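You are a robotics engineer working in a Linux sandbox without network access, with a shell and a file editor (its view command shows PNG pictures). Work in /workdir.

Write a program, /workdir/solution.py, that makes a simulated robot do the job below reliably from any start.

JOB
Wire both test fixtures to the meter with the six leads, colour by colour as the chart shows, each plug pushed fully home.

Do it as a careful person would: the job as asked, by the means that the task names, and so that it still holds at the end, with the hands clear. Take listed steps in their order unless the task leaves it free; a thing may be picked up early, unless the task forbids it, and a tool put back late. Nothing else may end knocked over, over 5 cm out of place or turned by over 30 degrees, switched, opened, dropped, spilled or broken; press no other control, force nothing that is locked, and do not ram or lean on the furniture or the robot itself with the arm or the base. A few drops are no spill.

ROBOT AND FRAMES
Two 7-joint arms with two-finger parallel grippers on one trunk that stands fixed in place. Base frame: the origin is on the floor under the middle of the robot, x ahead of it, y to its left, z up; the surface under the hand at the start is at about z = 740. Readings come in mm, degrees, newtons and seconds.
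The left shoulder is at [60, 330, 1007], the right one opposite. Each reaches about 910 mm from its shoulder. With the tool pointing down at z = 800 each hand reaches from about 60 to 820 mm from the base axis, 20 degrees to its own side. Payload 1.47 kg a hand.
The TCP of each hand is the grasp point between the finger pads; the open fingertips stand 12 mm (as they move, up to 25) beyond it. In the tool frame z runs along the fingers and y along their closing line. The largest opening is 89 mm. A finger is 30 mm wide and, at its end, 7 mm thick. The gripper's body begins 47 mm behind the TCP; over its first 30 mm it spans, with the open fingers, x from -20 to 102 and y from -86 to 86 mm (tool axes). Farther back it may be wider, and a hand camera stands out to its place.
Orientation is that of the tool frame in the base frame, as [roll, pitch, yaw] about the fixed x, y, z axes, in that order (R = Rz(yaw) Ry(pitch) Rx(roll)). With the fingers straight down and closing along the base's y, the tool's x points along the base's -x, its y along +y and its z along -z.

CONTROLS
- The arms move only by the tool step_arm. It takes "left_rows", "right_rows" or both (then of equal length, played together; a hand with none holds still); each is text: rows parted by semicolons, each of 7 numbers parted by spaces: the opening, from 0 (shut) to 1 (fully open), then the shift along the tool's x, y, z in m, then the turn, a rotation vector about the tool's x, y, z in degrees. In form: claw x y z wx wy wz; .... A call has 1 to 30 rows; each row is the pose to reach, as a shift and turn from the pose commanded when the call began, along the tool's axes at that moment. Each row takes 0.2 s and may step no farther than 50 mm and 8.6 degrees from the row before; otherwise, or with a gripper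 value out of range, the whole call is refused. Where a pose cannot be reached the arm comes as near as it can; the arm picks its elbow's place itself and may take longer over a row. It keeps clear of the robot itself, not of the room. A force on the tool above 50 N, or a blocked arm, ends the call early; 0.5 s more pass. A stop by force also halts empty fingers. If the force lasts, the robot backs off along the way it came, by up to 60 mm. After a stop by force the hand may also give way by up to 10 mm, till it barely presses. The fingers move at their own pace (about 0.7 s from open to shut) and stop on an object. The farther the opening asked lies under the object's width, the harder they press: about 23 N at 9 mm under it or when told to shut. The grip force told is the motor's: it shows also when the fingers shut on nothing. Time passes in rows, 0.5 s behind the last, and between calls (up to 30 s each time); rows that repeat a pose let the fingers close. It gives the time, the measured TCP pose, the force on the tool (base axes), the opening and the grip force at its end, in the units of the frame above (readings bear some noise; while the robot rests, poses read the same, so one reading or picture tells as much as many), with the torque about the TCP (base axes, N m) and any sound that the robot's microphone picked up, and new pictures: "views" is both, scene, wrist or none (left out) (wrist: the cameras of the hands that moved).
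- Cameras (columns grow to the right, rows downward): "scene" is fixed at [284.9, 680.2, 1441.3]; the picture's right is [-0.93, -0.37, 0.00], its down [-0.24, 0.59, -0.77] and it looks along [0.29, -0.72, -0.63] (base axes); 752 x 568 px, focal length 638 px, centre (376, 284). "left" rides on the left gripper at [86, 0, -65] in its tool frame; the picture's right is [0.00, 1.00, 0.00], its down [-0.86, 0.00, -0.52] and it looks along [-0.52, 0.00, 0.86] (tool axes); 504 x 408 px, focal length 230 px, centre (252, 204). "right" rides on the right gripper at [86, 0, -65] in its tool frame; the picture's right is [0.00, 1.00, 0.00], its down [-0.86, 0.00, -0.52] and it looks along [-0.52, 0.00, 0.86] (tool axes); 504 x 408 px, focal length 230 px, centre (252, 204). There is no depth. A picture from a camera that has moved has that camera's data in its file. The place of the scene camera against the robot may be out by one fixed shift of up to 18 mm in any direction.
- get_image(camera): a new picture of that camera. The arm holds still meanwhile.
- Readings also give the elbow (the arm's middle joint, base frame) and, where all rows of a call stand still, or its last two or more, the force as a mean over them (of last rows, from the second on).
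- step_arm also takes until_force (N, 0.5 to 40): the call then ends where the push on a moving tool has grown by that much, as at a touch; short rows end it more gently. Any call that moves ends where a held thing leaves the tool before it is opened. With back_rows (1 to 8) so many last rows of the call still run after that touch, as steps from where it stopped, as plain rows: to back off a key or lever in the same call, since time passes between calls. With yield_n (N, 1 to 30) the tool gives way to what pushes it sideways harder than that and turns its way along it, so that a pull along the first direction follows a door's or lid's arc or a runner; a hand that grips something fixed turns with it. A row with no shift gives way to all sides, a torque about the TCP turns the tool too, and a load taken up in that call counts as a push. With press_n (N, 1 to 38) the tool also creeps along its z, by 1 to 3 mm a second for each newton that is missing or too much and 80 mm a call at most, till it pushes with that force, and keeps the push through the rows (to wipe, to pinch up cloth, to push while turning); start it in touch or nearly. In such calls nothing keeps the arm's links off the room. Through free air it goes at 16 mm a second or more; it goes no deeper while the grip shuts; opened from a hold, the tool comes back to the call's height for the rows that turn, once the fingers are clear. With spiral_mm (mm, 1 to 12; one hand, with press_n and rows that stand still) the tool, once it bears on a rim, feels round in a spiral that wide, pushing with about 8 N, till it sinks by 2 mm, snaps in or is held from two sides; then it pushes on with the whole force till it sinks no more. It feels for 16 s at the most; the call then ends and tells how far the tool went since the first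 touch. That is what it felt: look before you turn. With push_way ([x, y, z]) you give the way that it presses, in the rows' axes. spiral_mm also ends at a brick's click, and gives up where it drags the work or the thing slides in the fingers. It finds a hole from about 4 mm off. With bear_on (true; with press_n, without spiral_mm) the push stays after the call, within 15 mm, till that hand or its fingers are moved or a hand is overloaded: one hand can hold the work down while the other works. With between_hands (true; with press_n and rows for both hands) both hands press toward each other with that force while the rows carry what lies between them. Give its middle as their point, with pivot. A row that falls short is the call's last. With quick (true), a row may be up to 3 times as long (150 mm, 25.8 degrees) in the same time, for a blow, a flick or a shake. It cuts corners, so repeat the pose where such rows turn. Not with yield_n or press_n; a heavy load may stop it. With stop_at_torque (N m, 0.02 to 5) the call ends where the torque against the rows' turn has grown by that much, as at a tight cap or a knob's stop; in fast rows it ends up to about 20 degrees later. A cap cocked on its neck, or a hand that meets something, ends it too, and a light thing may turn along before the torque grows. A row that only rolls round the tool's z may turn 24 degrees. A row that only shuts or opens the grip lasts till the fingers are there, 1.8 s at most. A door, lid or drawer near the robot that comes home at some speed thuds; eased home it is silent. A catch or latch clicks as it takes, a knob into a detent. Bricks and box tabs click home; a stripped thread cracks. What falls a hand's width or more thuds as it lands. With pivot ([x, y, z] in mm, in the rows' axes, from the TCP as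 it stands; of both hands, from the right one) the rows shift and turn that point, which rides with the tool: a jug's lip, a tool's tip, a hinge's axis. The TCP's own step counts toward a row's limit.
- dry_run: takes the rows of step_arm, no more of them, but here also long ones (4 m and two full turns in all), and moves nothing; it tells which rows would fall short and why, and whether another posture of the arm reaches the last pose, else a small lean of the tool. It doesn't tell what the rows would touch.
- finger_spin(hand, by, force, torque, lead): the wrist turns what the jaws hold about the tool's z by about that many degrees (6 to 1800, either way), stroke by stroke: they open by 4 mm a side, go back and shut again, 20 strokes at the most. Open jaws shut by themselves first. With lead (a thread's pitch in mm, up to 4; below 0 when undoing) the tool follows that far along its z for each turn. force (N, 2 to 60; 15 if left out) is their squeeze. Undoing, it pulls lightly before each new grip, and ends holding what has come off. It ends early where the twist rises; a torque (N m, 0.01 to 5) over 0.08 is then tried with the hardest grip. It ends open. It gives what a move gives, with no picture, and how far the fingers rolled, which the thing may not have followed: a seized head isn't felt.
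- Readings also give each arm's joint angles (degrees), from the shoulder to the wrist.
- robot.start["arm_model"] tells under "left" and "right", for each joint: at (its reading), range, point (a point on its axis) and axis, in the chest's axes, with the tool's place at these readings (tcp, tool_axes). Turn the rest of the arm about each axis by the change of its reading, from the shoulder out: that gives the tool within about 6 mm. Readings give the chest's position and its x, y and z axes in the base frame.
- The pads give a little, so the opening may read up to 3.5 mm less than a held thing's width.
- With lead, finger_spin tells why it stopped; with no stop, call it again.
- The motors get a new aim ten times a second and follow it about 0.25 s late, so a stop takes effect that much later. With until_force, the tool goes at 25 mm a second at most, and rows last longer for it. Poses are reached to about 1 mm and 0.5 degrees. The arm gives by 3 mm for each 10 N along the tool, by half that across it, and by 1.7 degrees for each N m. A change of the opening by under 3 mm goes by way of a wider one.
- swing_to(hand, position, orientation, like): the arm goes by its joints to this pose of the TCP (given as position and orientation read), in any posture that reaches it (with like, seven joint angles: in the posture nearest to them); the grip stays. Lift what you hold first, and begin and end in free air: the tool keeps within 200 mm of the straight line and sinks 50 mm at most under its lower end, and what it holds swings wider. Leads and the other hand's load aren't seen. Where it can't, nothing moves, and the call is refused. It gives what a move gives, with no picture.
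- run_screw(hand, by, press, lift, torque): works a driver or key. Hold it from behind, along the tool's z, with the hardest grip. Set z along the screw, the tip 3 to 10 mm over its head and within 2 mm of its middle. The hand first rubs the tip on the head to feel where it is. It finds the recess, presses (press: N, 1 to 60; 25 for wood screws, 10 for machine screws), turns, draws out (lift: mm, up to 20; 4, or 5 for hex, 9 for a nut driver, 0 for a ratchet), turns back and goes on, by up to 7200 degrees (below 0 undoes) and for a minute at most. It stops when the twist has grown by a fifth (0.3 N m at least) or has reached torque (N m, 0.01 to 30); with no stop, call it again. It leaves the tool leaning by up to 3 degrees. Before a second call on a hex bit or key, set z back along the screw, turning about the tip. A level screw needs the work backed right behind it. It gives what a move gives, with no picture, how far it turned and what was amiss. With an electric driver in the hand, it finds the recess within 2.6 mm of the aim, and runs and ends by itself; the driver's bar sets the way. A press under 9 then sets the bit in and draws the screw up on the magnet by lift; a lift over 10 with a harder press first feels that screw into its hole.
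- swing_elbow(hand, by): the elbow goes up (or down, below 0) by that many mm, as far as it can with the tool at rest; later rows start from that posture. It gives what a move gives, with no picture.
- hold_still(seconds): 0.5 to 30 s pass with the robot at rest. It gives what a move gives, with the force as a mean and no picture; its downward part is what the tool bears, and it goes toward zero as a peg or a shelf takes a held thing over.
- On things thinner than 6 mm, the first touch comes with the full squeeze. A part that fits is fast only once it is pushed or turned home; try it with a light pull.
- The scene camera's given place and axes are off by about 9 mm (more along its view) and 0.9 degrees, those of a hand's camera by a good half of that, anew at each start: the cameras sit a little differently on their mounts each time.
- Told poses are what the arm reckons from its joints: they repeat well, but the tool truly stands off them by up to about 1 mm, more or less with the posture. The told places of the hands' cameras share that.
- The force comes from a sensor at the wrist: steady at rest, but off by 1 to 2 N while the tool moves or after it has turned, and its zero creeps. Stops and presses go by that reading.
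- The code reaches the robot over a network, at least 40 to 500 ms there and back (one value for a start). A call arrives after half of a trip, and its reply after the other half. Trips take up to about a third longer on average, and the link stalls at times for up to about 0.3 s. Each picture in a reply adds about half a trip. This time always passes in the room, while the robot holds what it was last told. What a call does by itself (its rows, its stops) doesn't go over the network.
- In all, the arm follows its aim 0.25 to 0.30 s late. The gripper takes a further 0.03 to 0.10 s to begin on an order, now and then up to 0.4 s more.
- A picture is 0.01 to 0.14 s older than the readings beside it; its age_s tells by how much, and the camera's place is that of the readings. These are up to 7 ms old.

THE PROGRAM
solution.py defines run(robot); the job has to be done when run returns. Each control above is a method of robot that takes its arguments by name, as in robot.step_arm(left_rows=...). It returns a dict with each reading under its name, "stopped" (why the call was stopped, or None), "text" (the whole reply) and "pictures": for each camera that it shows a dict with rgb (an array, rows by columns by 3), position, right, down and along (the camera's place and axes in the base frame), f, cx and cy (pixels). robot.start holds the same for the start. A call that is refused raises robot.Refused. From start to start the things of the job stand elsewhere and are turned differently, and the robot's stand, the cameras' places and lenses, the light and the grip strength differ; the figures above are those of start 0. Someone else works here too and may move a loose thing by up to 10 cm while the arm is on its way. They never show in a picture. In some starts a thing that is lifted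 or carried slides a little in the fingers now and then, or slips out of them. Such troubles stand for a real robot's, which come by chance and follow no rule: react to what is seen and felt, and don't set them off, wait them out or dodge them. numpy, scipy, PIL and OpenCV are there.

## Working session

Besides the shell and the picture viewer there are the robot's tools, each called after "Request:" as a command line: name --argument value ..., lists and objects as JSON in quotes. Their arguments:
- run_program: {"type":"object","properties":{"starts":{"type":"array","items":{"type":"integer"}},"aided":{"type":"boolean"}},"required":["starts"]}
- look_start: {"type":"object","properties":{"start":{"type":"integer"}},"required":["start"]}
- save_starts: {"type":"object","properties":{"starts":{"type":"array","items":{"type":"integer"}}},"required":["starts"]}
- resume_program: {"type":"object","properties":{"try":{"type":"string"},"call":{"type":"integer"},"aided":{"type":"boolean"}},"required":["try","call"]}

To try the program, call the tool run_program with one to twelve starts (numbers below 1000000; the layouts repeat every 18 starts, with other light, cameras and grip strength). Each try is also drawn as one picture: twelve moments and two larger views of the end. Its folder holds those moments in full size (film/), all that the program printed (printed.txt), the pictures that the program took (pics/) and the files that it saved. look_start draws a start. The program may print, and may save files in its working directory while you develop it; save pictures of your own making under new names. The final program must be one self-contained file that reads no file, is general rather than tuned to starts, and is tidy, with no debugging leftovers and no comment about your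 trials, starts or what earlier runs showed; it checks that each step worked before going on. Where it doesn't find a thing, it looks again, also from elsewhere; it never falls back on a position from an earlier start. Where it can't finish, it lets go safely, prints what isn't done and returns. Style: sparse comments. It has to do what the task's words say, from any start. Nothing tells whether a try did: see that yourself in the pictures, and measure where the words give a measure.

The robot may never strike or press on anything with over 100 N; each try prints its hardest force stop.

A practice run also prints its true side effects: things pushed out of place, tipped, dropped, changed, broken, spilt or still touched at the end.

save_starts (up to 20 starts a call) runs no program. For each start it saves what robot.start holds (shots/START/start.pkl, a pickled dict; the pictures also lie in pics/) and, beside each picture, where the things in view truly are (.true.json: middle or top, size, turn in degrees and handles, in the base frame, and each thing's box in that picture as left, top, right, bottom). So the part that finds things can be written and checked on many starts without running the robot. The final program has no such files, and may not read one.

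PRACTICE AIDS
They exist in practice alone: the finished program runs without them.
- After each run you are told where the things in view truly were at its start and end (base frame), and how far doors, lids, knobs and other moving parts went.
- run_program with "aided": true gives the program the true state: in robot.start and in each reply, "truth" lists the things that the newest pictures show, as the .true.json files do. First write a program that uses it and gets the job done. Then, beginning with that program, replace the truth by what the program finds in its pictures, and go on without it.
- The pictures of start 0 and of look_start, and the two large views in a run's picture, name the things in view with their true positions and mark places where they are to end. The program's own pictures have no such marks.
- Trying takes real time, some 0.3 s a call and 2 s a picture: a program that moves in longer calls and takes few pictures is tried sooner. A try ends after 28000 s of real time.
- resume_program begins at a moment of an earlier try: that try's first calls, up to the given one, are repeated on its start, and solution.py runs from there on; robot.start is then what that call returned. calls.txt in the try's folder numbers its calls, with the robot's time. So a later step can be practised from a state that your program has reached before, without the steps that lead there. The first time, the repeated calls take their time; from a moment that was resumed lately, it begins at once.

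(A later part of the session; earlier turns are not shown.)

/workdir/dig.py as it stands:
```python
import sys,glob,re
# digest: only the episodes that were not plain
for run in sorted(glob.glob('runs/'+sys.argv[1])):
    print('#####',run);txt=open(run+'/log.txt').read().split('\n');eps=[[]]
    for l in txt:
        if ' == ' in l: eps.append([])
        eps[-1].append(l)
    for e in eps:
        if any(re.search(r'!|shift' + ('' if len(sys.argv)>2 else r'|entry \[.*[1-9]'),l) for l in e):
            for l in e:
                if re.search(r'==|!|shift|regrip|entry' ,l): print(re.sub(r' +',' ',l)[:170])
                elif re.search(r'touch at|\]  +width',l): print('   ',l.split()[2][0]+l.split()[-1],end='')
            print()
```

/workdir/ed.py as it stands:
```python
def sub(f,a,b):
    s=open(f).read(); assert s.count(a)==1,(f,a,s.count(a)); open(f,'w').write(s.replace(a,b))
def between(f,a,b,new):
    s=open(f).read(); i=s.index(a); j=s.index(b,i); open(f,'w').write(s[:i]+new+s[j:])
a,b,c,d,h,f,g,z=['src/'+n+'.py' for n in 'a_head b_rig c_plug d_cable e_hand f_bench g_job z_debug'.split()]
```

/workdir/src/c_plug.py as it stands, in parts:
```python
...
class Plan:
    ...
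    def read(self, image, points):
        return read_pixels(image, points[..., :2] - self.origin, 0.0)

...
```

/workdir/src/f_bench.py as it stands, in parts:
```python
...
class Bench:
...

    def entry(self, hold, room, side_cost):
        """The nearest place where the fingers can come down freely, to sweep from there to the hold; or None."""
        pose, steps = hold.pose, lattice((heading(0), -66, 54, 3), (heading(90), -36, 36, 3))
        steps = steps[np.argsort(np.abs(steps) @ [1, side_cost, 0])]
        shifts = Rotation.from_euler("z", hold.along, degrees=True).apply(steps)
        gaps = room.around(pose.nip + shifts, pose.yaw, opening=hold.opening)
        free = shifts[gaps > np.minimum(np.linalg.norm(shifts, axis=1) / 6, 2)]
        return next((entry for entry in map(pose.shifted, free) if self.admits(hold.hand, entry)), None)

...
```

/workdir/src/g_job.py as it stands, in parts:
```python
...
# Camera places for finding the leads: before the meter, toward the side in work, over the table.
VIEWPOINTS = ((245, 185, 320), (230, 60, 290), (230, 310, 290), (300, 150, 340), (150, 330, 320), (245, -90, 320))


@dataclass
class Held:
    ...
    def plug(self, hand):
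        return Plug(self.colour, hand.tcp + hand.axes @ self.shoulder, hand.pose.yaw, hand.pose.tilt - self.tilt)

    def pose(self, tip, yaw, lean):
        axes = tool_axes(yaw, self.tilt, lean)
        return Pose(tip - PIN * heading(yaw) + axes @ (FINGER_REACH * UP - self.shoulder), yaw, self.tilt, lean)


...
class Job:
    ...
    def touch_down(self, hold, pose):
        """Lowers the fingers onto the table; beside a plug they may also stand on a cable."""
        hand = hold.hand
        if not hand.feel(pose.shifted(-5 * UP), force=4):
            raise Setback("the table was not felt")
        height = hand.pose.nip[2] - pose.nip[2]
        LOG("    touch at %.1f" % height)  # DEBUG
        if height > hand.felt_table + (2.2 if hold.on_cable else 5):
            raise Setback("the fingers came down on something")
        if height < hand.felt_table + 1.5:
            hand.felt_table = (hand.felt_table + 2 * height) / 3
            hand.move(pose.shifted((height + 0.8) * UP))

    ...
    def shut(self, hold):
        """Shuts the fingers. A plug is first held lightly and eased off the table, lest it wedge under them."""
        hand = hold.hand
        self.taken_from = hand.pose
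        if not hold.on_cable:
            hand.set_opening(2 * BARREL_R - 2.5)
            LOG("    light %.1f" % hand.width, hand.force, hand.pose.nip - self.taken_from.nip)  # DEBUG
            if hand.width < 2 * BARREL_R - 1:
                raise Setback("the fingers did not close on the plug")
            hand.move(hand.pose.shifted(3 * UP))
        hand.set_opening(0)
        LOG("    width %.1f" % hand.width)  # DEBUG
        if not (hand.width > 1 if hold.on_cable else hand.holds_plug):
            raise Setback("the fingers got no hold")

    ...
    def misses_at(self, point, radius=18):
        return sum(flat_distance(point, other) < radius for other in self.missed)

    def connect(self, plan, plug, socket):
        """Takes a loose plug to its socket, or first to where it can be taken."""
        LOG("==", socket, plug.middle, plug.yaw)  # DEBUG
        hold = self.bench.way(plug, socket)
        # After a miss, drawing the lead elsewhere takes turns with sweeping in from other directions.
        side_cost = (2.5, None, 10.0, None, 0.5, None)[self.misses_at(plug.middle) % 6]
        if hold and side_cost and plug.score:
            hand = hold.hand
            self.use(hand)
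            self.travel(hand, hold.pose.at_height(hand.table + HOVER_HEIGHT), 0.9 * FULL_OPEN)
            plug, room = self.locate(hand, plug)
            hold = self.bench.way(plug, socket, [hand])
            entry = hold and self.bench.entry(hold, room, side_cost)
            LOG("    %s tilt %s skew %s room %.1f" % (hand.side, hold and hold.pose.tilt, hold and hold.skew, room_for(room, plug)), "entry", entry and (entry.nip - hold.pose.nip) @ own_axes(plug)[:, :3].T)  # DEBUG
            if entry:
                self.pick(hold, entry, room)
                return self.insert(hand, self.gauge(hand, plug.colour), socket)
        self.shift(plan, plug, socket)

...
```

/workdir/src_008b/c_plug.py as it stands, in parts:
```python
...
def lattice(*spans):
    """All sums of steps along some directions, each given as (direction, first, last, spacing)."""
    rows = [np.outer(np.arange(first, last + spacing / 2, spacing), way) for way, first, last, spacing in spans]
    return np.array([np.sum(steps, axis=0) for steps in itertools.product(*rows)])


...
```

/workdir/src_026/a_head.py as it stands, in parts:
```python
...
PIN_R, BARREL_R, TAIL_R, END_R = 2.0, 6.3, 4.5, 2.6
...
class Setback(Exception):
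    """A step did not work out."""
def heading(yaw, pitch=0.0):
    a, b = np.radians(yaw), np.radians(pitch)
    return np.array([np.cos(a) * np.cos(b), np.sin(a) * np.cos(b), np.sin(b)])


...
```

View /workdir/tmp/a.png

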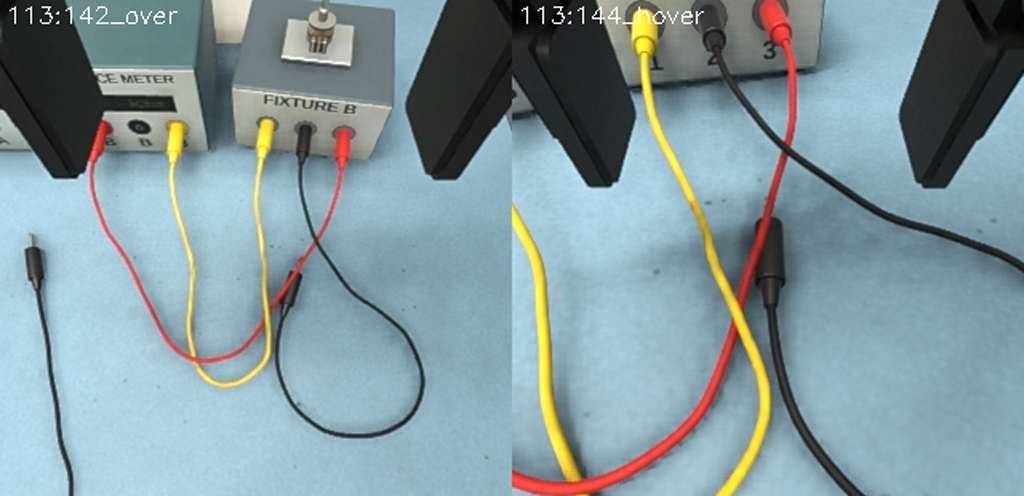

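```bash
cd /workdir && cat show.py; cat runs/032_start113/printed.txt | tail -20; ls runs/032_start113/film runs/032_start113/pics; grep -n "class Room" -A60 src/d_cable.py
```

```text
from dev import *
# show.py run:from-to[,..] pattern[,pattern] [cols] [scale]   (pictures turned upright)
ims=[]
for spec in sys.argv[1].split(','):
    run,rng=(spec.split(':')+['0-9999'])[:2];a,b=map(int,rng.split('-'))
    fs=sorted(f for p in sys.argv[2].split(',') for f in glob.glob(f'runs/{run}/v*_{p}*.pkl') if a<=int(os.path.basename(f)[1:].split('_')[0])<=b)
    ims+=[label(v.rgb[::-1,::-1][50:360,92:-92]*1.2,run.split('start')[1]+':'+v.name) for v in map(kept,fs)]
mosaic(ims,int(sys.argv[3]) if len(sys.argv)>3 else 5,'tmp/a.png',float(sys.argv[4]) if len(sys.argv)>4 else 1)
runs/032_start113/film:
00_0s.png
01_19s.png
02_32s.png
03_51s.png
04_76s.png
05_87s.png
06_110s.png
07_127s.png
08_151s.png
09_179s.png
10_200s.png
11_241s.png

runs/032_start113/pics:
000_left.json
000_left.png
000_right.json
000_right.png
000_scene.json
000_scene.png
008_left.json
008_left.png
010_left.json
010_left.png
013_left.json
013_left.png
015_left.json
015_left.png
017_left.json
017_left.png
020_left.json
020_left.png
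025_right.json
025_right.png
028_right.json
028_right.png
030_right.json
030_right.png
033_right.json
033_right.png
035_right.json
035_right.png
037_right.json
037_right.png
040_right.json
040_right.png
042_right.json
042_right.png
053_right.json
053_right.png
057_right.json
057_right.png
062_right.json
062_right.png
067_right.json
067_right.png
069_right.json
069_right.png
080_right.json
080_right.png
084_right.json
084_right.png
089_right.json
089_right.png
093_right.json
093_right.png
096_right.json
096_right.png
106_right.json
106_right.png
110_right.json
110_right.png
114_right.json
114_right.png
119_right.json
119_right.png
121_right.json
121_right.png
132_right.json
132_right.png
136_right.json
136_right.png
140_right.json
140_right.png
145_right.json
145_right.png
147_right.json
147_right.png
157_right.json
157_right.png
161_right.json
161_right.png
165_right.json
165_right.png
170_right.json
170_right.png
172_right.json
172_right.png
63:class Room:
64-    """Tells how far a place is from everything but the given plug and the start of its cable."""
65-
66-    def __init__(self, plan, plug, seated, length):
67-        self.plan = plan
68-        self.cable = trace(plan, plug, 1.7 * length)[0][:int(length / TRACE_STEP)]
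69-        own, pin = np.zeros((2, *plan.seen.shape), np.uint8)
70-        for image, solid in zip((pin, own, own), plug.solids(3.0)):
71-            corners = plan.shadow(plan.view.project(solid))[:, :2] - plan.origin
72-            cv2.fillConvexPoly(image, cv2.convexHull(np.round(corners).astype(np.int32)), 1)
73-        cv2.polylines(own, [np.round(self.cable - plan.origin).astype(np.int32)], False, 1, 9)
74-        shade = cv2.dilate(own, np.ones((7, 7), np.uint8))
75-        foreign = [plan.lines[c] for c in ("red", "yellow") if c != plug.colour]
76-        foreign.append(plan.solid - plan.masks[plug.colour])
77-        taken = (np.maximum.reduce([plan.any * (1 - shade), plan.solid * (1 - own), *foreign]) > 0.6) * (1 - pin)
78-        _, labels, stats, _ = cv2.connectedComponentsWithStats(taken)
79-        taken[stats[labels, cv2.CC_STAT_AREA] < 30] = 0
80-
81-        # Near a plug that is home a cable may hang in the air, and is then drawn out of its place.
82-        heights = [ramp(np.linalg.norm(plan.cells - other.at(-BARREL - TAIL)[:2], axis=2), 140, 10) for other in seated]
83-        if heights:
84-            hanging = np.dstack([plan.cells, plan.z + np.max(heights, axis=0) * (SOCKET_HEIGHT - BARREL_R)])
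85-            taken |= plan.read(taken, plan.shadow(plan.view.project(hanging).reshape(-1, 2)).reshape(hanging.shape))
86-        taken[plan.seen < 0.5] = 1
87-        self.distance = cv2.distanceTransform(1 - taken, cv2.DIST_L2, 3)
88-
89-    def around(self, points, yaw, ahead=FINGER_HALF, opening=OPENING):
90-        """The gap beside open fingers at each point; below zero, something lies under or between them."""
91-        half = opening / 2 + FINGER_THICK
92-        prints = lattice((heading(yaw), -FINGER_HALF, ahead, 3), (heading(yaw + 90), -half, half, half / 5))
93-        return self.plan.read(self.distance, points[..., None, :] + prints).min(axis=-1) - 1
94-
95-
96-def lie(seated, other, loose):
97-    """The U that a lead forms from a seated plug to its other plug, and the latter, turned if it is loose."""
98-    back, left = -heading(seated.yaw), heading(seated.yaw + 90)
99-    knee = seated.at(-BARREL - TAIL - 25)
100-    end = other.middle if loose else other.at(-BARREL - TAIL - 25)
101-    apart = (end - knee) @ left
102-    bend = knee + np.outer((0.42 if loose else 0.5) * apart + np.copysign(22, apart) * np.array([-1, 1]), left)
103-    depths = np.linspace(max((end - knee) @ back, 0), 260, 20)
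104-    lengths = [44 + flat_distance(knee, bend[0] + d * back) + flat_distance(end, bend[1] + d * back) for d in depths]
105-    bend = bend + np.interp(CABLE if loose else CABLE - 50, lengths, depths) * back
106-    if loose:
107-        other = Plug.around(other.colour, end, yaw_of(end - bend[1]))
108-    return spaced([seated.shoulder, knee, *bend, end, other.at(PIN)]), other
109-
110-
111-def trail(chain, shifts):
112-    """Where the points of a chain end up when its first one is drawn by each of the shifts."""
113-    lengths = np.linalg.norm(np.diff(chain, axis=0), axis=1)
114-    points = np.repeat(chain[:, None], len(shifts), axis=1)
115-    for _ in range(20):
116-        points[0] += shifts / 20
117-        for k, length in enumerate(lengths):
118-            span = points[k] - points[k + 1]
119-            points[k + 1] += span * (1 - length / np.maximum(np.linalg.norm(span, axis=1, keepdims=True), length))
120-    return points
121-
122-
123-def spaced(corners):
```

```bash
cd /workdir && cat t25.py; cat d2.sh; cat > t26.py <<'EOF'
import glob,re,sys
rows=[]
for f in sorted(glob.glob('runs/0*/log.txt')):
    n=int(f.split('/')[1][:3])
    if n<int(sys.argv[1]): continue
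    t=open(f).read()
    for blk in re.split(r'\n(?=\[\d+ \d+\] == )',t)[1:]:
        m=re.search(r'room (-?[\d.]+) entry (.*)',blk)
        sh=re.search(r'shift: (.*)',blk)
        if not sh and m and re.sub(r'[\[\]0. -]','',m.group(2))=='' : continue
        print(f.split('/')[1], blk[:blk.index(']')+1], 'room',m and m.group(1),'entry',m and m.group(2),'SHIFT '+sh.group(1)[:50] if sh else '', 'touch',re.findall(r'touch at (\S+)',blk),'light',re.findall(r'light (\S+)',blk),'w',re.findall(r'  width (\S+)',blk),re.findall(r'SETBACK (.*)',blk),'snap' if 'snap' in blk else '')
EOF
python3 t26.py 21 | cut -c1-230
```

```text
import glob,re,sys
for f in sorted(sum([glob.glob('runs/%s*/log.txt'%r) for r in sys.argv[1:]],[])):
    felt={'left':2.,'right':2.}
    for blk in open(f).read().split('== ')[1:]:
        m=re.findall(r'(left|right) (?:tilt|hold)',blk)
        if not m: continue
        s=m[-1];ex=[]
        for t in map(float,re.findall(r'touch at (\S+)',blk)):
            ex.append(round(t-felt[s],1))
            if t<felt[s]+1.5: felt[s]=(felt[s]+2*t)/3
        w=re.findall(r'\] +width (\S+)',blk)
        if ex and (max(ex)>=1.5 and (w or len(ex)>1) or 'limit' in blk):
            print(f[5:-8],'SHIFT' if 'shift:' in blk else 'pick',ex,w,re.findall(r'wide \S+',blk),re.findall(r'SETBACK (.{0,32})',blk),'snap'*('snap' in blk),'SPIKE'*('limit' in blk))
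#!/bin/sh
python3 dig.py "$1" x | cut -c1-140 | grep -v '^$' | grep -v '!move.*err [34]\.' | sed -E 's/ 74[0-9]\.[0-9 ]\]/]/; s/ plug at//; s/ behind//; s/the fingers //' | tr '\n' ' ' | sed -E 's/\[[0-9]+ [0-9]+\] ([^=])/\1/g; s/ +/ /g; s/(\[[0-9]+) [0-9]+\] ==/\n\1]/g; s/#####/\n#/g' | cut -c1-${2:-330}; echo
021_start1001 [127 217] room -1.0 entry [ 3. -0.]  touch ['0.6', '0.6'] light [] w ['12.8'] [] snap
021_start38 [90 166] room -1.0 entry [-9. 18.]  touch ['-0.2', '-0.2'] light [] w ['12.7'] [] snap
021_start38 [154 291] room -1.0 entry [0. 9.]  touch ['1.6'] light [] w ['12.7'] [] snap
021_start39 [109 190] room -1.0 entry [24. -0.]  touch ['0.9', '0.8'] light [] w ['12.8'] [] snap
021_start39 [173 300] room -1.0 entry None SHIFT left hold 80 behind, skew 0 tilt 1 room -1.0, by [ touch ['5.6'] light [] w [] ['the fingers came down on something'] 
021_start39 [191 346] room None entry None SHIFT left hold 230 behind, skew 0 tilt 1 room 2.4, by [ touch ['1.6'] light [] w ['1.9'] [] 
021_start39 [229 420] room None entry None SHIFT left hold 115 behind, skew 0 tilt 1 room 10.0, by  touch ['1.3'] light [] w ['2.9'] [] 
021_start40 [90 157] room None entry None SHIFT right hold 210 behind, skew 0 tilt 1 room 9.5, by  touch ['0.9'] light [] w ['1.5'] [] 
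021_start40 [109 195] room -1.0 entry [ -0. -30.]  touch ['6.5'] light [] w [] ['the fingers came down on something'] 
021_start40 [162 303] room None entry None SHIFT right hold 185 behind, skew 0 tilt 1 room 5.7, by  touch ['1.2'] light [] w ['2.0'] [] 
021_start40 [181 340] room -1.0 entry [-51.  21.]  touch ['0.9', '1.3'] light [] w ['12.0'] ['the plug sits badly in the fingers'] 
021_start40 [208 388] room -1.0 entry [-48.  18.]  touch ['1.2', '1.2'] light [] w ['12.5'] ['the plug sits badly in the fingers'] 
021_start40 [233 432] room -1.0 entry [-12.   6.]  touch ['2.0', '1.3'] light [] w ['13.2'] ['the plug sits badly in the fingers'] 
021_start40 [281 519] room -1.0 entry [ 3. 18.]  touch ['4.4', '4.5'] light [] w ['12.8'] [] snap
021_start40 [326 600] room -1.0 entry [-18.  -0.]  touch ['1.1', '1.2'] light [] w ['12.8'] [] snap
021_start41 [127 227] room -1.0 entry [ -0. -21.]  touch ['5.5'] light [] w ['12.7'] [] snap
021_start41 [215 387] room -1.0 entry [-15.  -0.]  touch ['1.2', '1.1'] light [] w ['12.7'] [] snap
021_start41 [238 429] room -1.0 entry [24.  0.]  touch ['1.1', '1.0'] light [] w ['12.7'] [] snap
021_start47 [133 244] room -1.0 entry [6. 0.]  touch ['1.6', '1.7'] light [] w ['13.0'] [] snap
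022_start38 [88 152] room -1.0 entry [ 0. -3.]  touch ['-0.2'] light [] w ['12.7'] [] snap
022_start38 [202 366] room None entry None SHIFT right hold 95 behind, skew 0 tilt 1 room 4.1, by [ touch ['-0.1'] light [] w ['2.1'] [] 
022_start38 [221 404] room -1.0 entry [54. 27.]  touch ['4.2', '3.7'] light [] w ['13.1'] [] 
022_start38 [257 476] room None entry None SHIFT right hold 45 behind, skew 0 tilt 1 room -1.0, by  touch ['3.2'] light [] w [] ['the fingers came down on something'] 
022_start38 [270 505] room None entry None SHIFT right hold 75 behind, skew 0 tilt 1 room -1.0, by  touch ['-0.3'] light [] w ['3.6'] [] 
022_start38 [291 545] room None entry None SHIFT right hold 110 behind, skew 0 tilt 1 room -1.0, by touch ['3.1'] light [] w [] ['the fingers came down on something'] 
022_start38 [304 576] room None entry None SHIFT right hold 175 behind, skew 0 tilt 1 room -1.0, by touch ['-0.3'] light [] w ['2.5'] [] 
022_start38 [348 656] room -1.0 entry [-0.  9.]  touch ['2.2'] light [] w ['12.7'] [] snap
022_start48 [137 219] room -1.0 entry [-0.  9.]  touch ['0.9'] light [] w ['12.7'] [] snap
022_start48 [203 346] room None entry None SHIFT right hold 100 behind, skew 0 tilt 1 room -0.9, by touch ['0.9'] light [] w ['2.1'] [] 
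022_start48 [222 380] room -1.0 entry [33. 30.]  touch ['0.3', '0.3'] light [] w ['12.3'] [] snap
022_start48 [378 660] room None entry None SHIFT right hold 80 behind, skew 0 tilt 1 room 68.2, by  touch ['0.9'] light [] w ['2.5'] [] 
022_start52 [87 139] room -1.0 entry [  0. -27.]  touch ['1.8'] light [] w ['3.8'] ['the fingers did not close on the plug'] 
022_start52 [159 260] room -1.0 entry [21.  0.]  touch ['1.8', '1.8'] light [] w ['12.8'] [] snap
022_start52 [228 386] room None entry None SHIFT right hold 45 behind, skew 0 tilt 1 room 11.7, by  touch ['1.6'] light [] w ['2.9'] [] 
022_start52 [247 418] room None entry None SHIFT right hold 75 behind, skew 0 tilt 1 room 18.6, by  touch ['1.7'] light [] w ['2.9'] [] 
022_start52 [266 451] room None entry None SHIFT right hold 55 behind, skew 0 tilt 1 room 5.3, by [ touch ['1.8'] light [] w ['2.9'] [] 
022_start52 [435 750] room None entry None  touch [] light [] w [] ['the arm fell short'] 
022_start52 [448 774] room None entry None SHIFT right hold 0 behind, skew -24 tilt 6 room 7.1, by  touch ['1.6'] light [] w ['13.1'] [] 
022_start52 [467 808] room None entry None  touch [] light [] w [] ['the arm fell short'] 
022_start52 [478 824] room None entry None SHIFT right hold 100 behind, skew 0 tilt 1 room -1.0, by touch ['4.9'] light [] w [] ['the fingers came down on something'] 
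023_start42 [132 254] room -1.0 entry [12. -0.]  touch ['1.5', '1.7'] light [] w ['12.8'] [] snap
023_start43 [72 114] room -1.0 entry [-3.  9.]  touch ['2.7', '2.6'] light [] w ['13.2'] [] snap
023_start44 [92 159] room -1.0 entry [-0. -6.]  touch ['-0.5'] light [] w ['12.8'] [] snap
023_start44 [114 198] room -1.0 entry [-0.  6.]  touch ['0.2'] light [] w ['12.8'] ['the plug sits badly in the fingers'] 
023_start44 [138 239] room None entry None SHIFT right hold 80 behind, skew 0 tilt 1 room 0.9, by [ touch ['-0.4'] light [] w ['3.2'] [] 
023_start44 [287 495] room None entry None SHIFT left hold 115 behind, skew -24 tilt 1 room -1.0, b touch ['1.5'] light [] w ['2.5'] [] 
023_start44 [310 533] room None entry None SHIFT left hold 225 behind, skew 0 tilt 1 room -1.0, by  touch ['7.4'] light [] w [] ['the fingers came down on something'] 
023_start44 [325 563] room None entry None SHIFT left hold 145 behind, skew 0 tilt 1 room -1.0, by  touch ['5.3'] light [] w [] ['the fingers came down on something'] 
023_start44 [340 595] room None entry None SHIFT left hold 190 behind, skew 0 tilt 1 room -1.0, by  touch ['4.9'] light [] w [] ['the fingers came down on something'] 
023_start44 [377 663] room None entry None SHIFT left hold 90 behind, skew -24 tilt 1 room -1.0, by touch ['1.4'] light [] w ['2.8'] [] 
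023_start44 [402 704] room None entry None SHIFT left hold 140 behind, skew 0 tilt 1 room -1.0, by  touch ['4.7'] light [] w [] ['the fingers came down on something'] 
023_start44 [419 740] room None entry None SHIFT left hold 90 behind, skew 0 tilt 1 room -1.0, by [ touch ['1.3'] light [] w ['2.5'] [] 
023_start44 [440 776] room None entry None SHIFT left hold 170 behind, skew 0 tilt 1 room -1.0, by  touch ['5.0'] light [] w [] ['the fingers came down on something'] 
023_start44 [453 806] room None entry None SHIFT left hold 135 behind, skew 0 tilt 1 room -1.0, by  touch ['4.9'] light [] w [] ['the fingers came down on something'] 
023_start44 [480 862] room None entry None SHIFT right hold 205 behind, skew 0 tilt 1 room -1.0, by touch ['-0.2'] light [] w ['2.5'] [] 
023_start44 [505 911] room None entry None SHIFT left hold 150 behind, skew -24 tilt 14 room 11.6,  touch ['4.5'] light [] w [] ['the fingers came down on something'] 
023_start44 [518 940] room None entry None SHIFT left hold 180 behind, skew 0 tilt 14 room 1.1, by  touch ['1.7'] light [] w ['1.2'] [] 
023_start44 [539 982] room None entry None SHIFT left hold 45 behind, skew 0 tilt 1 room -0.8, by [ touch ['1.4'] light [] w ['2.5'] [] 
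023_start45 [93 157] room -1.0 entry [-0. 15.]  touch ['0.6'] light [] w ['12.9'] [] snap
023_start45 [115 198] room -1.0 entry [ -0. -24.]  touch ['12.9'] light [] w [] ['the fingers came down on something'] 
023_start45 [152 268] room -1.0 entry [-18.  36.]  touch ['3.3', '3.5'] light [] w ['12.9'] [] snap
023_start49 [93 188] room -1.0 entry [-0.  6.]  touch ['1.4'] light [] w ['12.8'] [] snap
023_start49 [266 554] room -1.0 entry [-0. 15.]  touch ['1.2'] light [] w ['12.8'] [] snap
023_start50 [115 193] room -1.0 entry [-48.   0.]  touch ['1.5', '1.7'] light [] w ['3.3'] ['the fingers did not close on the plug'] 
023_start50 [157 276] room -1.0 entry [6. 3.]  touch ['1.6', '1.8'] light [] w ['12.9'] [] snap
023_start50 [224 390] room -1.0 entry [21.  0.]  touch ['1.2', '1.2'] light [] w ['12.9'] ['the plug sits badly in the fingers'] 
023_start50 [269 463] room -1.0 entry [6. 6.]  touch ['1.0', '0.8'] light [] w ['12.3'] [] 
023_start50 [327 551] room -1.0 entry [48.  0.]  touch ['1.3', '1.1'] light [] w ['12.9'] [] snap
023_start53 [112 203] room -1.0 entry [-0. 27.]  touch ['-0.3'] light [] w ['13.3'] [] snap
023_start53 [217 399] room -1.0 entry [-3.  0.]  touch ['0.9', '1.1'] light [] w ['13.3'] [] snap
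023_start54 [93 165] room -0.0 entry [-0. -3.]  touch ['0.9'] light [] w ['12.8'] [] snap
023_start54 [257 467] room None entry None SHIFT left hold 65 behind, skew 0 tilt 1 room 23.0, by [ touch ['0.8'] light [] w ['2.7'] [] 
023_start54 [298 545] room None entry None SHIFT left hold 80 behind, skew 0 tilt 1 room 4.7, by [- touch ['0.6'] light [] w ['2.7'] [] 
023_start57 [114 194] room -1.0 entry [30.  0.]  touch ['0.1', '0.1'] light [] w ['12.7'] [] snap
023_start57 [180 306] room None entry None SHIFT left hold 235 behind, skew 0 tilt 1 room 0.6, by [ touch ['0.6'] light [] w ['2.5'] [] 
023_start57 [221 386] room -1.0 entry [-42. -33.]  touch ['3.7', '3.0'] light [] w ['2.5'] ['the fingers did not close on the plug'] 
023_start57 [241 426] room None entry None SHIFT left hold 110 behind, skew 0 tilt 1 room 7.7, by [ touch ['0.8'] light [] w ['2.1'] [] 
023_start58 [93 183] room None entry None SHIFT right hold 215 behind, skew 0 tilt 1 room 8.3, by  touch ['1.5'] light [] w ['2.0'] [] 
023_start58 [112 227] room -1.0 entry [ -0. -21.]  touch ['12.4'] light [] w [] ['the fingers came down on something'] 
023_start58 [151 312] room None entry None SHIFT right hold 180 behind, skew 0 tilt 1 room 4.4, by  touch ['1.4'] light [] w ['2.0'] [] 
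023_start58 [171 359] room -1.0 entry [  6. -24.]  touch ['11.6'] light [] w [] ['the fingers came down on something'] 
023_start58 [186 392] room None entry None SHIFT right hold 175 behind, skew 0 tilt 1 room 0.4, by  touch ['1.6'] light [] w ['2.3'] [] 
023_start58 [205 436] room -1.0 entry [  3. -15.]  touch ['10.8'] light [] w [] ['the fingers came down on something'] 
023_start58 [220 470] room None entry None SHIFT right hold 200 behind, skew 0 tilt 1 room 2.8, by  touch ['1.5'] light [] w ['2.9'] [] 
023_start58 [239 512] room -1.0 entry [39.  0.]  touch ['1.7', '1.8'] light [] w ['12.8'] [] snap
023_start58 [313 667] room -1.0 entry [-15. -15.]  touch ['4.9', '4.2'] light [] w ['12.8'] [] snap
023_start59 [132 224] room -1.0 entry [  0. -21.]  touch ['4.8'] light [] w ['2.9'] ['the fingers did not close on the plug'] 
023_start59 [151 257] room None entry None SHIFT right hold 100 behind, skew 0 tilt 1 room 22.7, by touch ['1.0'] light [] w ['2.4'] [] 
023_start59 [252 445] room -1.0 entry [-15.   0.]  touch ['0.8', '1.0'] light [] w ['12.8'] [] snap
023_start59 [276 488] room -1.0 entry [24.  0.]  touch ['0.9', '1.0'] light [] w ['12.8'] [] snap
023_start64 [95 158] room -1.0 entry [-21.  24.]  touch ['6.9'] light [] w [] ['the fingers came down on something'] 
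023_start64 [130 226] room None entry None SHIFT right hold 85 behind, skew 0 tilt 1 room -1.0, by  touch ['4.6'] light [] w [] ['the fingers came down on something'] 
023_start64 [163 294] room -1.0 entry None SHIFT right hold 140 behind, skew 0 tilt 1 room 11.7, by touch ['1.2'] light [] w ['3.2'] [] 
023_start64 [184 337] room -1.0 entry [-33.   0.]  touch ['1.0', '1.2'] light [] w ['12.8'] [] snap
023_start64 [283 512] room -1.0 entry [39.  0.]  touch ['1.4', '1.6'] light [] w ['12.8'] [] snap
023_start64 [309 555] room -1.0 entry [-15.   0.]  touch ['1.6', '1.4'] light [] w ['12.8'] [] snap
023_start64 [368 661] room None entry None SHIFT left hold 90 behind, skew 0 tilt 1 room 14.5, by [ touch ['1.6'] light [] w ['2.0'] [] 
023_start64 [422 749] room None entry None SHIFT left hold 145 behind, skew 0 tilt 1 room 4.0, by [ touch ['1.7'] light [] w ['2.0'] [] 
023_start64 [441 786] room 1.0 entry None SHIFT left hold 145 behind, skew 0 tilt 1 room 14.4, by  touch ['1.5'] light [] w ['2.0'] [] 
023_start64 [462 826] room None entry None SHIFT left hold 65 behind, skew 0 tilt 1 room 9.3, by [- touch ['1.6'] light [] w ['2.7'] [] 
023_start64 [481 861] room None entry None SHIFT left hold 80 behind, skew 0 tilt 1 room 28.7, by [ touch ['1.5'] light [] w ['2.4'] [] 
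023_start64 [531 968] room None entry None SHIFT left hold 45 behind, skew 0 tilt 1 room 49.7, by [ touch ['1.6'] light [] w ['2.7'] [] 
023_start64 [562 1025] room None entry None SHIFT left hold 110 behind, skew 0 tilt 1 room 16.7, by  touch ['1.5'] light [] w ['2.4'] [] 
023_start64 [648 1178] room -1.0 entry [-42.   0.]  touch [] light [] w [] ['the fingers came down on something'] 
023_start64 [673 1227] room None entry None SHIFT left hold 100 behind, skew 0 tilt 1 room 4.1, by [ touch ['1.8'] light [] w ['2.4'] [] 
023_start64 [742 1363] room None entry None SHIFT left hold 45 behind, skew 0 tilt 1 room 47.0, by [ touch ['1.3'] light [] w ['3.2'] [] 
023_start64 [810 1490] room None entry None SHIFT left hold 75 behind, skew 0 tilt 1 room 24.6, by [ touch ['1.7'] light [] w ['2.4'] [] 
023_start64 [878 1621] room None entry None SHIFT left hold 115 behind, skew 0 tilt 1 room 33.2, by  touch ['1.5'] light [] w ['2.4'] [] 
024_start55 [95 151] room -1.0 entry [-36.   0.]  touch ['1.5', '1.3'] light [] w ['12.9'] [] snap
024_start55 [222 375] room -1.0 entry [-0.  9.]  touch ['0.4'] light [] w ['12.9'] [] snap
024_start56 [73 126] room -1.0 entry [  3. -15.]  touch ['0.9', '0.7'] light [] w ['12.8'] [] snap
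024_start56 [160 285] room -1.0 entry [-0.  9.]  touch ['2.8'] light [] w ['12.8'] [] snap
024_start60 [132 216] room -1.0 entry [12. -0.]  touch ['2.3', '2.4'] light [] w ['12.9'] [] snap
024_start61 [72 132] room -1.0 entry [-3.  9.]  touch ['0.9', '0.9'] light [] w ['13.1'] [] snap
024_start62 [92 166] room -1.0 entry [-0. -6.]  touch ['1.5'] light [] w ['12.7'] [] snap
024_start62 [114 207] room -1.0 entry [-0.  6.]  touch ['2.0'] light [] w ['12.7'] ['the pin is not in the hole'] 
024_start62 [167 301] room None entry None SHIFT right hold 115 behind, skew 0 tilt 1 room 5.2, by  touch ['1.1'] light [] w ['1.6'] [] 
024_start62 [296 535] room None entry None SHIFT left hold 5 behind, skew 48 tilt 1 room -1.0, by [ touch ['-0.5'] light [] w ['12.4'] [] 
024_start63 [93 173] room -1.0 entry [-3. 15.]  touch ['0.2', '0.2'] light [] w ['12.8'] [] snap
024_start63 [118 222] room -1.0 entry [  6. -24.]  touch ['0.3', '0.1'] light [] w ['0.0'] ['the fingers shut on nothing'] 
024_start63 [159 303] room -1.0 entry [ 0. 33.]  touch ['3.2'] light [] w ['2.4'] ['the fingers did not close on the plug'] 
024_start63 [177 341] room None entry None SHIFT right hold 110 behind, skew 0 tilt 1 room 29.5, by touch ['0.4'] light [] w ['2.0'] [] 
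024_start66 [93 187] room -1.0 entry [0. 9.]  touch ['1.3'] light [] w ['12.8'] [] snap
024_start66 [135 274] room -1.0 entry [ 3. -3.]  touch ['1.4', '1.1'] light [] w ['12.8'] [] snap
024_start69 [119 233] room None entry None SHIFT right hold 75 behind, skew 0 tilt 1 room -1.0, by  touch ['3.2'] light [] w [] ['the fingers came down on something'] 
024_start69 [133 266] room None entry None SHIFT right hold 45 behind, skew 0 tilt 1 room 13.4, by  touch ['0.5'] light [] w ['2.8'] [] 
024_start69 [152 304] room None entry None SHIFT right hold 200 behind, skew 0 tilt 1 room 4.1, by  touch ['0.4'] light [] w ['2.0'] [] 
024_start69 [191 381] room -1.0 entry [ 0. 18.]  touch ['0.6'] light [] w ['12.8'] [] snap
024_start69 [315 621] room -1.0 entry [ 3. -0.]  touch ['-0.3', '-0.4'] light [] w ['12.8'] [] snap
024_start76 [217 398] room -1.0 entry [ 48. -33.]  touch [] light [] w [] ['a cable does not give way'] 
024_start76 [251 460] room None entry None SHIFT left hold 220 behind, skew 0 tilt 1 room 9.6, by [ touch ['0.7'] light [] w ['2.2'] [] 
024_start76 [270 498] room -1.0 entry [6. 0.]  touch ['1.0', '0.9'] light [] w ['12.9'] [] snap
024_start76 [298 545] room -1.0 entry [-51.   0.]  touch ['1.0', '0.9'] light [] w ['12.9'] [] snap
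024_start82 [95 185] room -1.0 entry None SHIFT right hold 0 behind, skew 0 tilt 1 room -1.0, by [ touch ['3.7'] light [] w ['12.3'] [] 
024_start82 [117 235] room -1.0 entry [-45.  -0.]  touch ['1.7', '2.1'] light [] w ['4.8'] ['the fingers did not close on the plug'] 
024_start82 [137 278] room -1.0 entry [42.  0.]  touch ['0.8', '0.8'] light [] w ['12.9'] [] snap
024_start82 [181 365] room 1.9 entry [ 0. -3.]  touch ['-0.0'] light [] w ['13.2'] [] snap
024_start82 [273 553] room -1.0 entry [  3. -15.]  touch ['0.4', '0.3'] light [] w ['12.9'] [] snap
025_start56 [73 123] room -1.0 entry [  3. -15.]  touch ['1.0', '1.2'] light [] w ['12.8'] [] snap
025_start56 [160 281] room -1.0 entry [-0.  9.]  touch ['3.9'] light [] w ['12.8'] [] snap
025_start60 [132 213] room -1.0 entry [12.  0.]  touch ['1.4', '1.4'] light [] w ['12.9'] [] snap
025_start62 [92 163] room -1.0 entry [ 0. -6.]  touch ['2.7'] light [] w ['12.7'] [] snap
025_start62 [114 204] room -1.0 entry [9. 9.]  touch ['2.5', '2.2'] light [] w ['12.4'] [] snap
025_start62 [246 439] room None entry None SHIFT left hold 0 behind, skew 48 tilt 1 room 3.7, by [- touch ['-0.1'] light [] w ['12.4'] [] 
025_start62 [265 480] room None entry None SHIFT left hold 0 behind, skew 0 tilt 1 room 19.9, by [3 touch ['1.2'] light [] w ['12.7'] [] 
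025_start62 [284 516] room None entry None SHIFT left hold 0 behind, skew 0 tilt 1 room 16.5, by [- touch ['1.4'] light [] w ['12.7'] [] 
032_start112 [99 204] room None entry None SHIFT right hold 210 behind, skew 0 tilt 1 room 10.8, by touch ['2.3'] light [] w ['2.4'] [] 
032_start112 [118 251] room -1.0 entry [  6. -27.]  touch ['8.7'] light [] w [] ['the fingers came down on something'] 
032_start112 [177 391] room None entry None SHIFT right hold 175 behind, skew 0 tilt 1 room 0.5, by  touch ['2.3'] light [] w ['2.4'] [] 
032_start112 [196 434] room -1.0 entry [-48.  24.]  touch ['2.3', '2.4'] light ['12.4'] w ['12.4'] ['the plug sits badly in the fingers'] 
032_start112 [225 498] room -1.0 entry [-48.  18.]  touch ['2.5', '2.3'] light ['12.7'] w ['12.4'] ['the plug sits badly in the fingers'] 
032_start112 [252 558] room None entry None SHIFT right hold 90 behind, skew 0 tilt 1 room 7.4, by [ touch ['2.8'] light [] w ['2.4'] [] 
032_start112 [271 605] room -1.0 entry [ -0. -15.]  touch ['3.2'] light ['12.7'] w ['12.4'] [] snap
032_start112 [399 874] room -1.0 entry [30.  0.]  touch ['1.1', '0.7'] light ['12.4'] w ['12.4'] [] snap
032_start113 [142 228] room -1.0 entry [  0. -21.]  touch ['3.9'] light ['13.9'] w ['59.5'] ['the fingers got no hold'] 
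032_start116 [98 194] room -1.0 entry [-0. -6.]  touch ['1.5'] light ['12.8'] w ['12.8'] [] snap
032_start116 [122 243] room -1.0 entry [0. 6.]  touch ['1.4'] light ['12.8'] w ['12.8'] [] snap
032_start116 [269 528] room None entry None SHIFT left hold 5 behind, skew 48 tilt 1 room -1.0, by [ touch ['-2.7'] light ['12.4'] w ['12.4'] [] 
032_start130 [99 172] room None entry None SHIFT right hold 215 behind, skew 0 tilt 1 room 9.9, by  touch ['1.1'] light [] w ['1.9'] [] 
032_start130 [118 213] room -1.0 entry [  6. -24.]  touch ['11.9'] light [] w [] ['the fingers came down on something'] 
032_start130 [155 285] room None entry None SHIFT right hold 175 behind, skew 0 tilt 1 room 3.0, by  touch ['1.0'] light [] w ['2.4'] [] 
032_start130 [174 322] room -1.0 entry [ -0. -24.]  touch ['10.8'] light [] w [] ['the fingers came down on something'] 
032_start130 [189 353] room None entry None SHIFT right hold 45 behind, skew 0 tilt 1 room -1.0, by  touch ['1.2'] light [] w ['4.8'] [] 
032_start130 [232 439] room -1.0 entry [48.  0.]  touch ['1.2', '3.9'] light ['12.7'] w ['12.7'] [] snap
032_start130 [378 694] room None entry None SHIFT left hold 130 behind, skew 0 tilt 1 room 12.5, by  touch ['0.4'] light [] w ['3.1'] [] 
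032_start130 [399 737] room -1.0 entry [-27.   0.]  touch ['0.3', '1.7'] light ['12.7'] w ['12.5'] [] snap
032_start136 [105 164] room -1.0 entry [  0. -36.]  touch ['11.1'] light [] w [] ['the fingers came down on something'] 
032_start136 [142 235] room None entry None SHIFT right hold 45 behind, skew 0 tilt 1 room -1.0, by  touch ['6.5'] light [] w [] ['the fingers came down on something'] 
032_start136 [155 262] room -0.6 entry [3. 0.]  touch ['0.6', '0.5'] light ['12.8'] w ['12.8'] [] snap
032_start136 [180 305] room -1.0 entry None SHIFT right hold 145 behind, skew 0 tilt 1 room 6.8, by  touch ['1.1'] light [] w ['2.7'] [] 
032_start136 [201 346] room None entry None SHIFT left hold 110 behind, skew 0 tilt 1 room 3.1, by [ touch ['-1.1'] light [] w ['2.7'] [] 
032_start136 [324 556] room -1.0 entry [  6. -15.]  touch ['-0.8', '-0.9'] light ['13.2'] w ['13.2'] [] snap
032_start81 [99 150] room -1.0 entry [ 0. 15.]  touch ['0.7'] light ['12.7'] w ['12.7'] [] snap
032_start81 [123 190] room -1.0 entry [  3. -24.]  touch ['13.0'] light [] w [] ['the fingers came down on something'] 
032_start81 [160 254] room -1.0 entry [-18. -36.]  touch ['2.5', '2.4'] light ['13.1'] w ['12.7'] [] snap
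032_start86 [121 210] room -1.0 entry [-54.  -0.]  touch ['0.9', '0.5'] light ['9.2'] w [] ['the fingers did not close on the plug'] 
032_start86 [141 254] room -1.0 entry [42. -0.]  touch ['0.6', '0.7'] light ['12.9'] w ['12.9'] [] snap
032_start86 [167 299] room -1.0 entry [15.  0.]  touch ['0.8', '0.7'] light ['12.9'] w ['12.9'] [] snap
032_start86 [261 463] room -1.0 entry [3. 6.]  touch ['1.1', '1.0'] light ['12.9'] w ['12.9'] [] snap
032_start86 [288 510] room -1.0 entry [45. -0.]  touch ['1.0', '1.1'] light ['12.9'] w ['12.9'] [] snap
032_start87 [99 184] room None entry None SHIFT right hold 115 behind, skew 0 tilt 1 room 6.4, by  touch ['0.7'] light [] w ['2.4'] [] 
032_start87 [140 270] room -1.0 entry [-54.  -0.]  touch ['0.8', '0.6'] light ['12.8'] w ['12.8'] [] snap
032_start87 [168 330] room None entry None SHIFT right hold 220 behind, skew 0 tilt 1 room 9.5, by  touch ['0.8'] light [] w ['2.0'] [] 
032_start90 [99 161] room -0.4 entry [ 0. -3.]  touch ['0.6'] light ['12.9'] w ['12.9'] [] snap
032_start90 [277 454] room None entry None SHIFT left hold 70 behind, skew 0 tilt 1 room 26.8, by [ touch ['1.5'] light [] w ['2.8'] [] 
032_start93 [122 199] room -1.0 entry [30.  0.]  touch ['1.3', '1.0'] light ['12.7'] w ['12.7'] [] snap
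032_start93 [194 315] room None entry None SHIFT left hold 230 behind, skew 0 tilt 1 room 1.1, by [ touch ['0.7'] light [] w ['2.0'] [] 
032_start93 [235 393] room -1.0 entry None SHIFT left hold 110 behind, skew 0 tilt 1 room 11.4, by  touch ['0.4'] light [] w ['2.8'] [] 
032_start95 [142 274] room -1.0 entry [ -0. -21.]  touch ['3.8'] light ['12.4'] w ['2.4'] ['the fingers got no hold'] 
032_start95 [162 314] room -1.0 entry [ -9. -15.]  touch ['2.3', '2.5'] light ['12.8'] w ['12.8'] [] snap
032_start95 [260 503] room -1.0 entry [-18.   0.]  touch ['1.4', '1.5'] light ['13.3'] w ['13.3'] [] snap
032_start95 [286 554] room -1.0 entry [24.  0.]  touch ['1.3', '1.5'] light ['13.3'] w ['13.3'] [] snap
032_start98 [102 193] room -1.0 entry [-0. -6.]  touch ['0.5'] light ['12.7'] w ['12.7'] [] snap
032_start98 [130 246] room -1.0 entry [6. 3.]  touch ['0.4', '0.7'] light ['12.7'] w ['12.7'] [] snap
032_start98 [275 507] room None entry None SHIFT left hold 5 behind, skew 48 tilt 1 room -0.9, by [ touch ['-0.9'] light ['12.5'] w ['12.5'] [] 
```

```bash
cd /workdir && cp -r src src_032 && cat > e1.py <<'EOF'
from ed import *
sub(f,'''    def entry(self, hold, room, side_cost):''','''    def entry(self, hold, room, side_cost, behind, aside):''')
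sub(f,'''lattice((heading(0), -66, 54, 3), (heading(90), -36, 36, 3))''','''lattice((heading(0), -behind, 54, 3), (heading(90), -aside, aside, 3))''')
sub(g,'''(150, 330, 320), (245, -90, 320))
''','''(150, 330, 320), (245, -90, 320))
# Attempts at one plug, in turn: sweep in (cost of a step aside, reach behind and aside), or None to draw it elsewhere.
ATTEMPTS = ((2.5, 36, 18), None, (10.0, 54, 18), None, (0.5, 66, 36), None)
''')
sub(g,'''        # After a miss, drawing the lead elsewhere takes turns with sweeping in from other directions.
        side_cost = (2.5, None, 10.0, None, 0.5, None)[self.misses_at(plug.middle) % 6]
        if hold and side_cost and plug.score:''','''        sweep = ATTEMPTS[self.misses_at(plug.middle) % len(ATTEMPTS)]
        if hold and sweep and plug.score:''')
sub(g,'self.bench.entry(hold, room, side_cost)','self.bench.entry(hold, room, *sweep)')
sub(g,'''"""Lowers the fingers onto the table; beside a plug they may also stand on a cable."""''','''"""Lowers the fingers onto the table; beside a plug that was often missed they may stand on a cable."""''')
sub(g,'''(2.2 if hold.on_cable else 5):''','''(2.2 if hold.on_cable or self.misses_at(hold.pose.nip) < 2 else 5):''')
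sub(g,'''            if hand.width < 2 * BARREL_R - 1:
                raise Setback("the fingers did not close on the plug")''','''            if abs(hand.width - 2 * BARREL_R) > 1:
                raise Setback("the fingers did not close on the plug alone")''')
EOF
python3 e1.py && ./build.sh && grep -n "BARREL_R" src/c_plug.py | head -3; grep -n "def middle" -A3 src/c_plug.py; cat runs/03*/log.txt | grep -o "light [0-9.]*" | sort | uniq -c | tr '\n' ' '
```

```text
1721 solution.py
45:              [(0, BARREL_R - 0.6), (-0.6, BARREL_R), (0.6 - BARREL, BARREL_R), (-BARREL, BARREL_R - 0.6)],
29:    def middle(self):
30-        return self.at(-BARREL / 2)
31-
32-    @property
      1 light 11.6       7 light 12.4       4 light 12.5      48 light 12.7      33 light 12.8      22 light 12.9       2 light 13.1      16 light 13.2      10 light 13.3       1 light 13.9       1 light 9.2 
```

```bash
cd /workdir && grep -n "BARREL_R" src/a_head.py src/b_rig.py | head -3; grep -B4 -A6 "light 11.6" runs/03*/log.txt | cut -c1-170
```

```text
src/a_head.py:20:PIN_R, BARREL_R, TAIL_R, END_R = 2.0, 6.3, 4.5, 2.6
runs/032_start87/log.txt-[55 100] == yellow plug at fixture B1 [531.  -58.  746.7] 30.0
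runs/032_start87/log.txt-[57 106]     hover [535.1 -55.7 746.7] yaw 28.1 pitch 0.0 score 1.00 
runs/032_start87/log.txt-[57 106]     right tilt 14 skew -36 room 0.8 entry [0. 0.]
runs/032_start87/log.txt-[60 112]     touch at 1.9
runs/032_start87/log.txt:[62 115]     light 11.6 [-0.1 -0.8  1.5] [-0.1 -0.4  0.7]
runs/032_start87/log.txt-[64 117]     width 11.2
runs/032_start87/log.txt-[66 119]     grip [554.7 -62.2 768.6] yaw -7.8 pitch 0.0 score 0.71 
runs/032_start87/log.txt-[66 119]     !SETBACK the plug sits badly in the fingers
runs/032_start87/log.txt-[73 136]     box B [ 0.2 -0.2  0. ] -0.1
runs/032_start87/log.txt-[73 136]       stands yellow score 0.02 out -3.0
runs/032_start87/log.txt-[73 136]       stands black score 0.04 out -2.1
```

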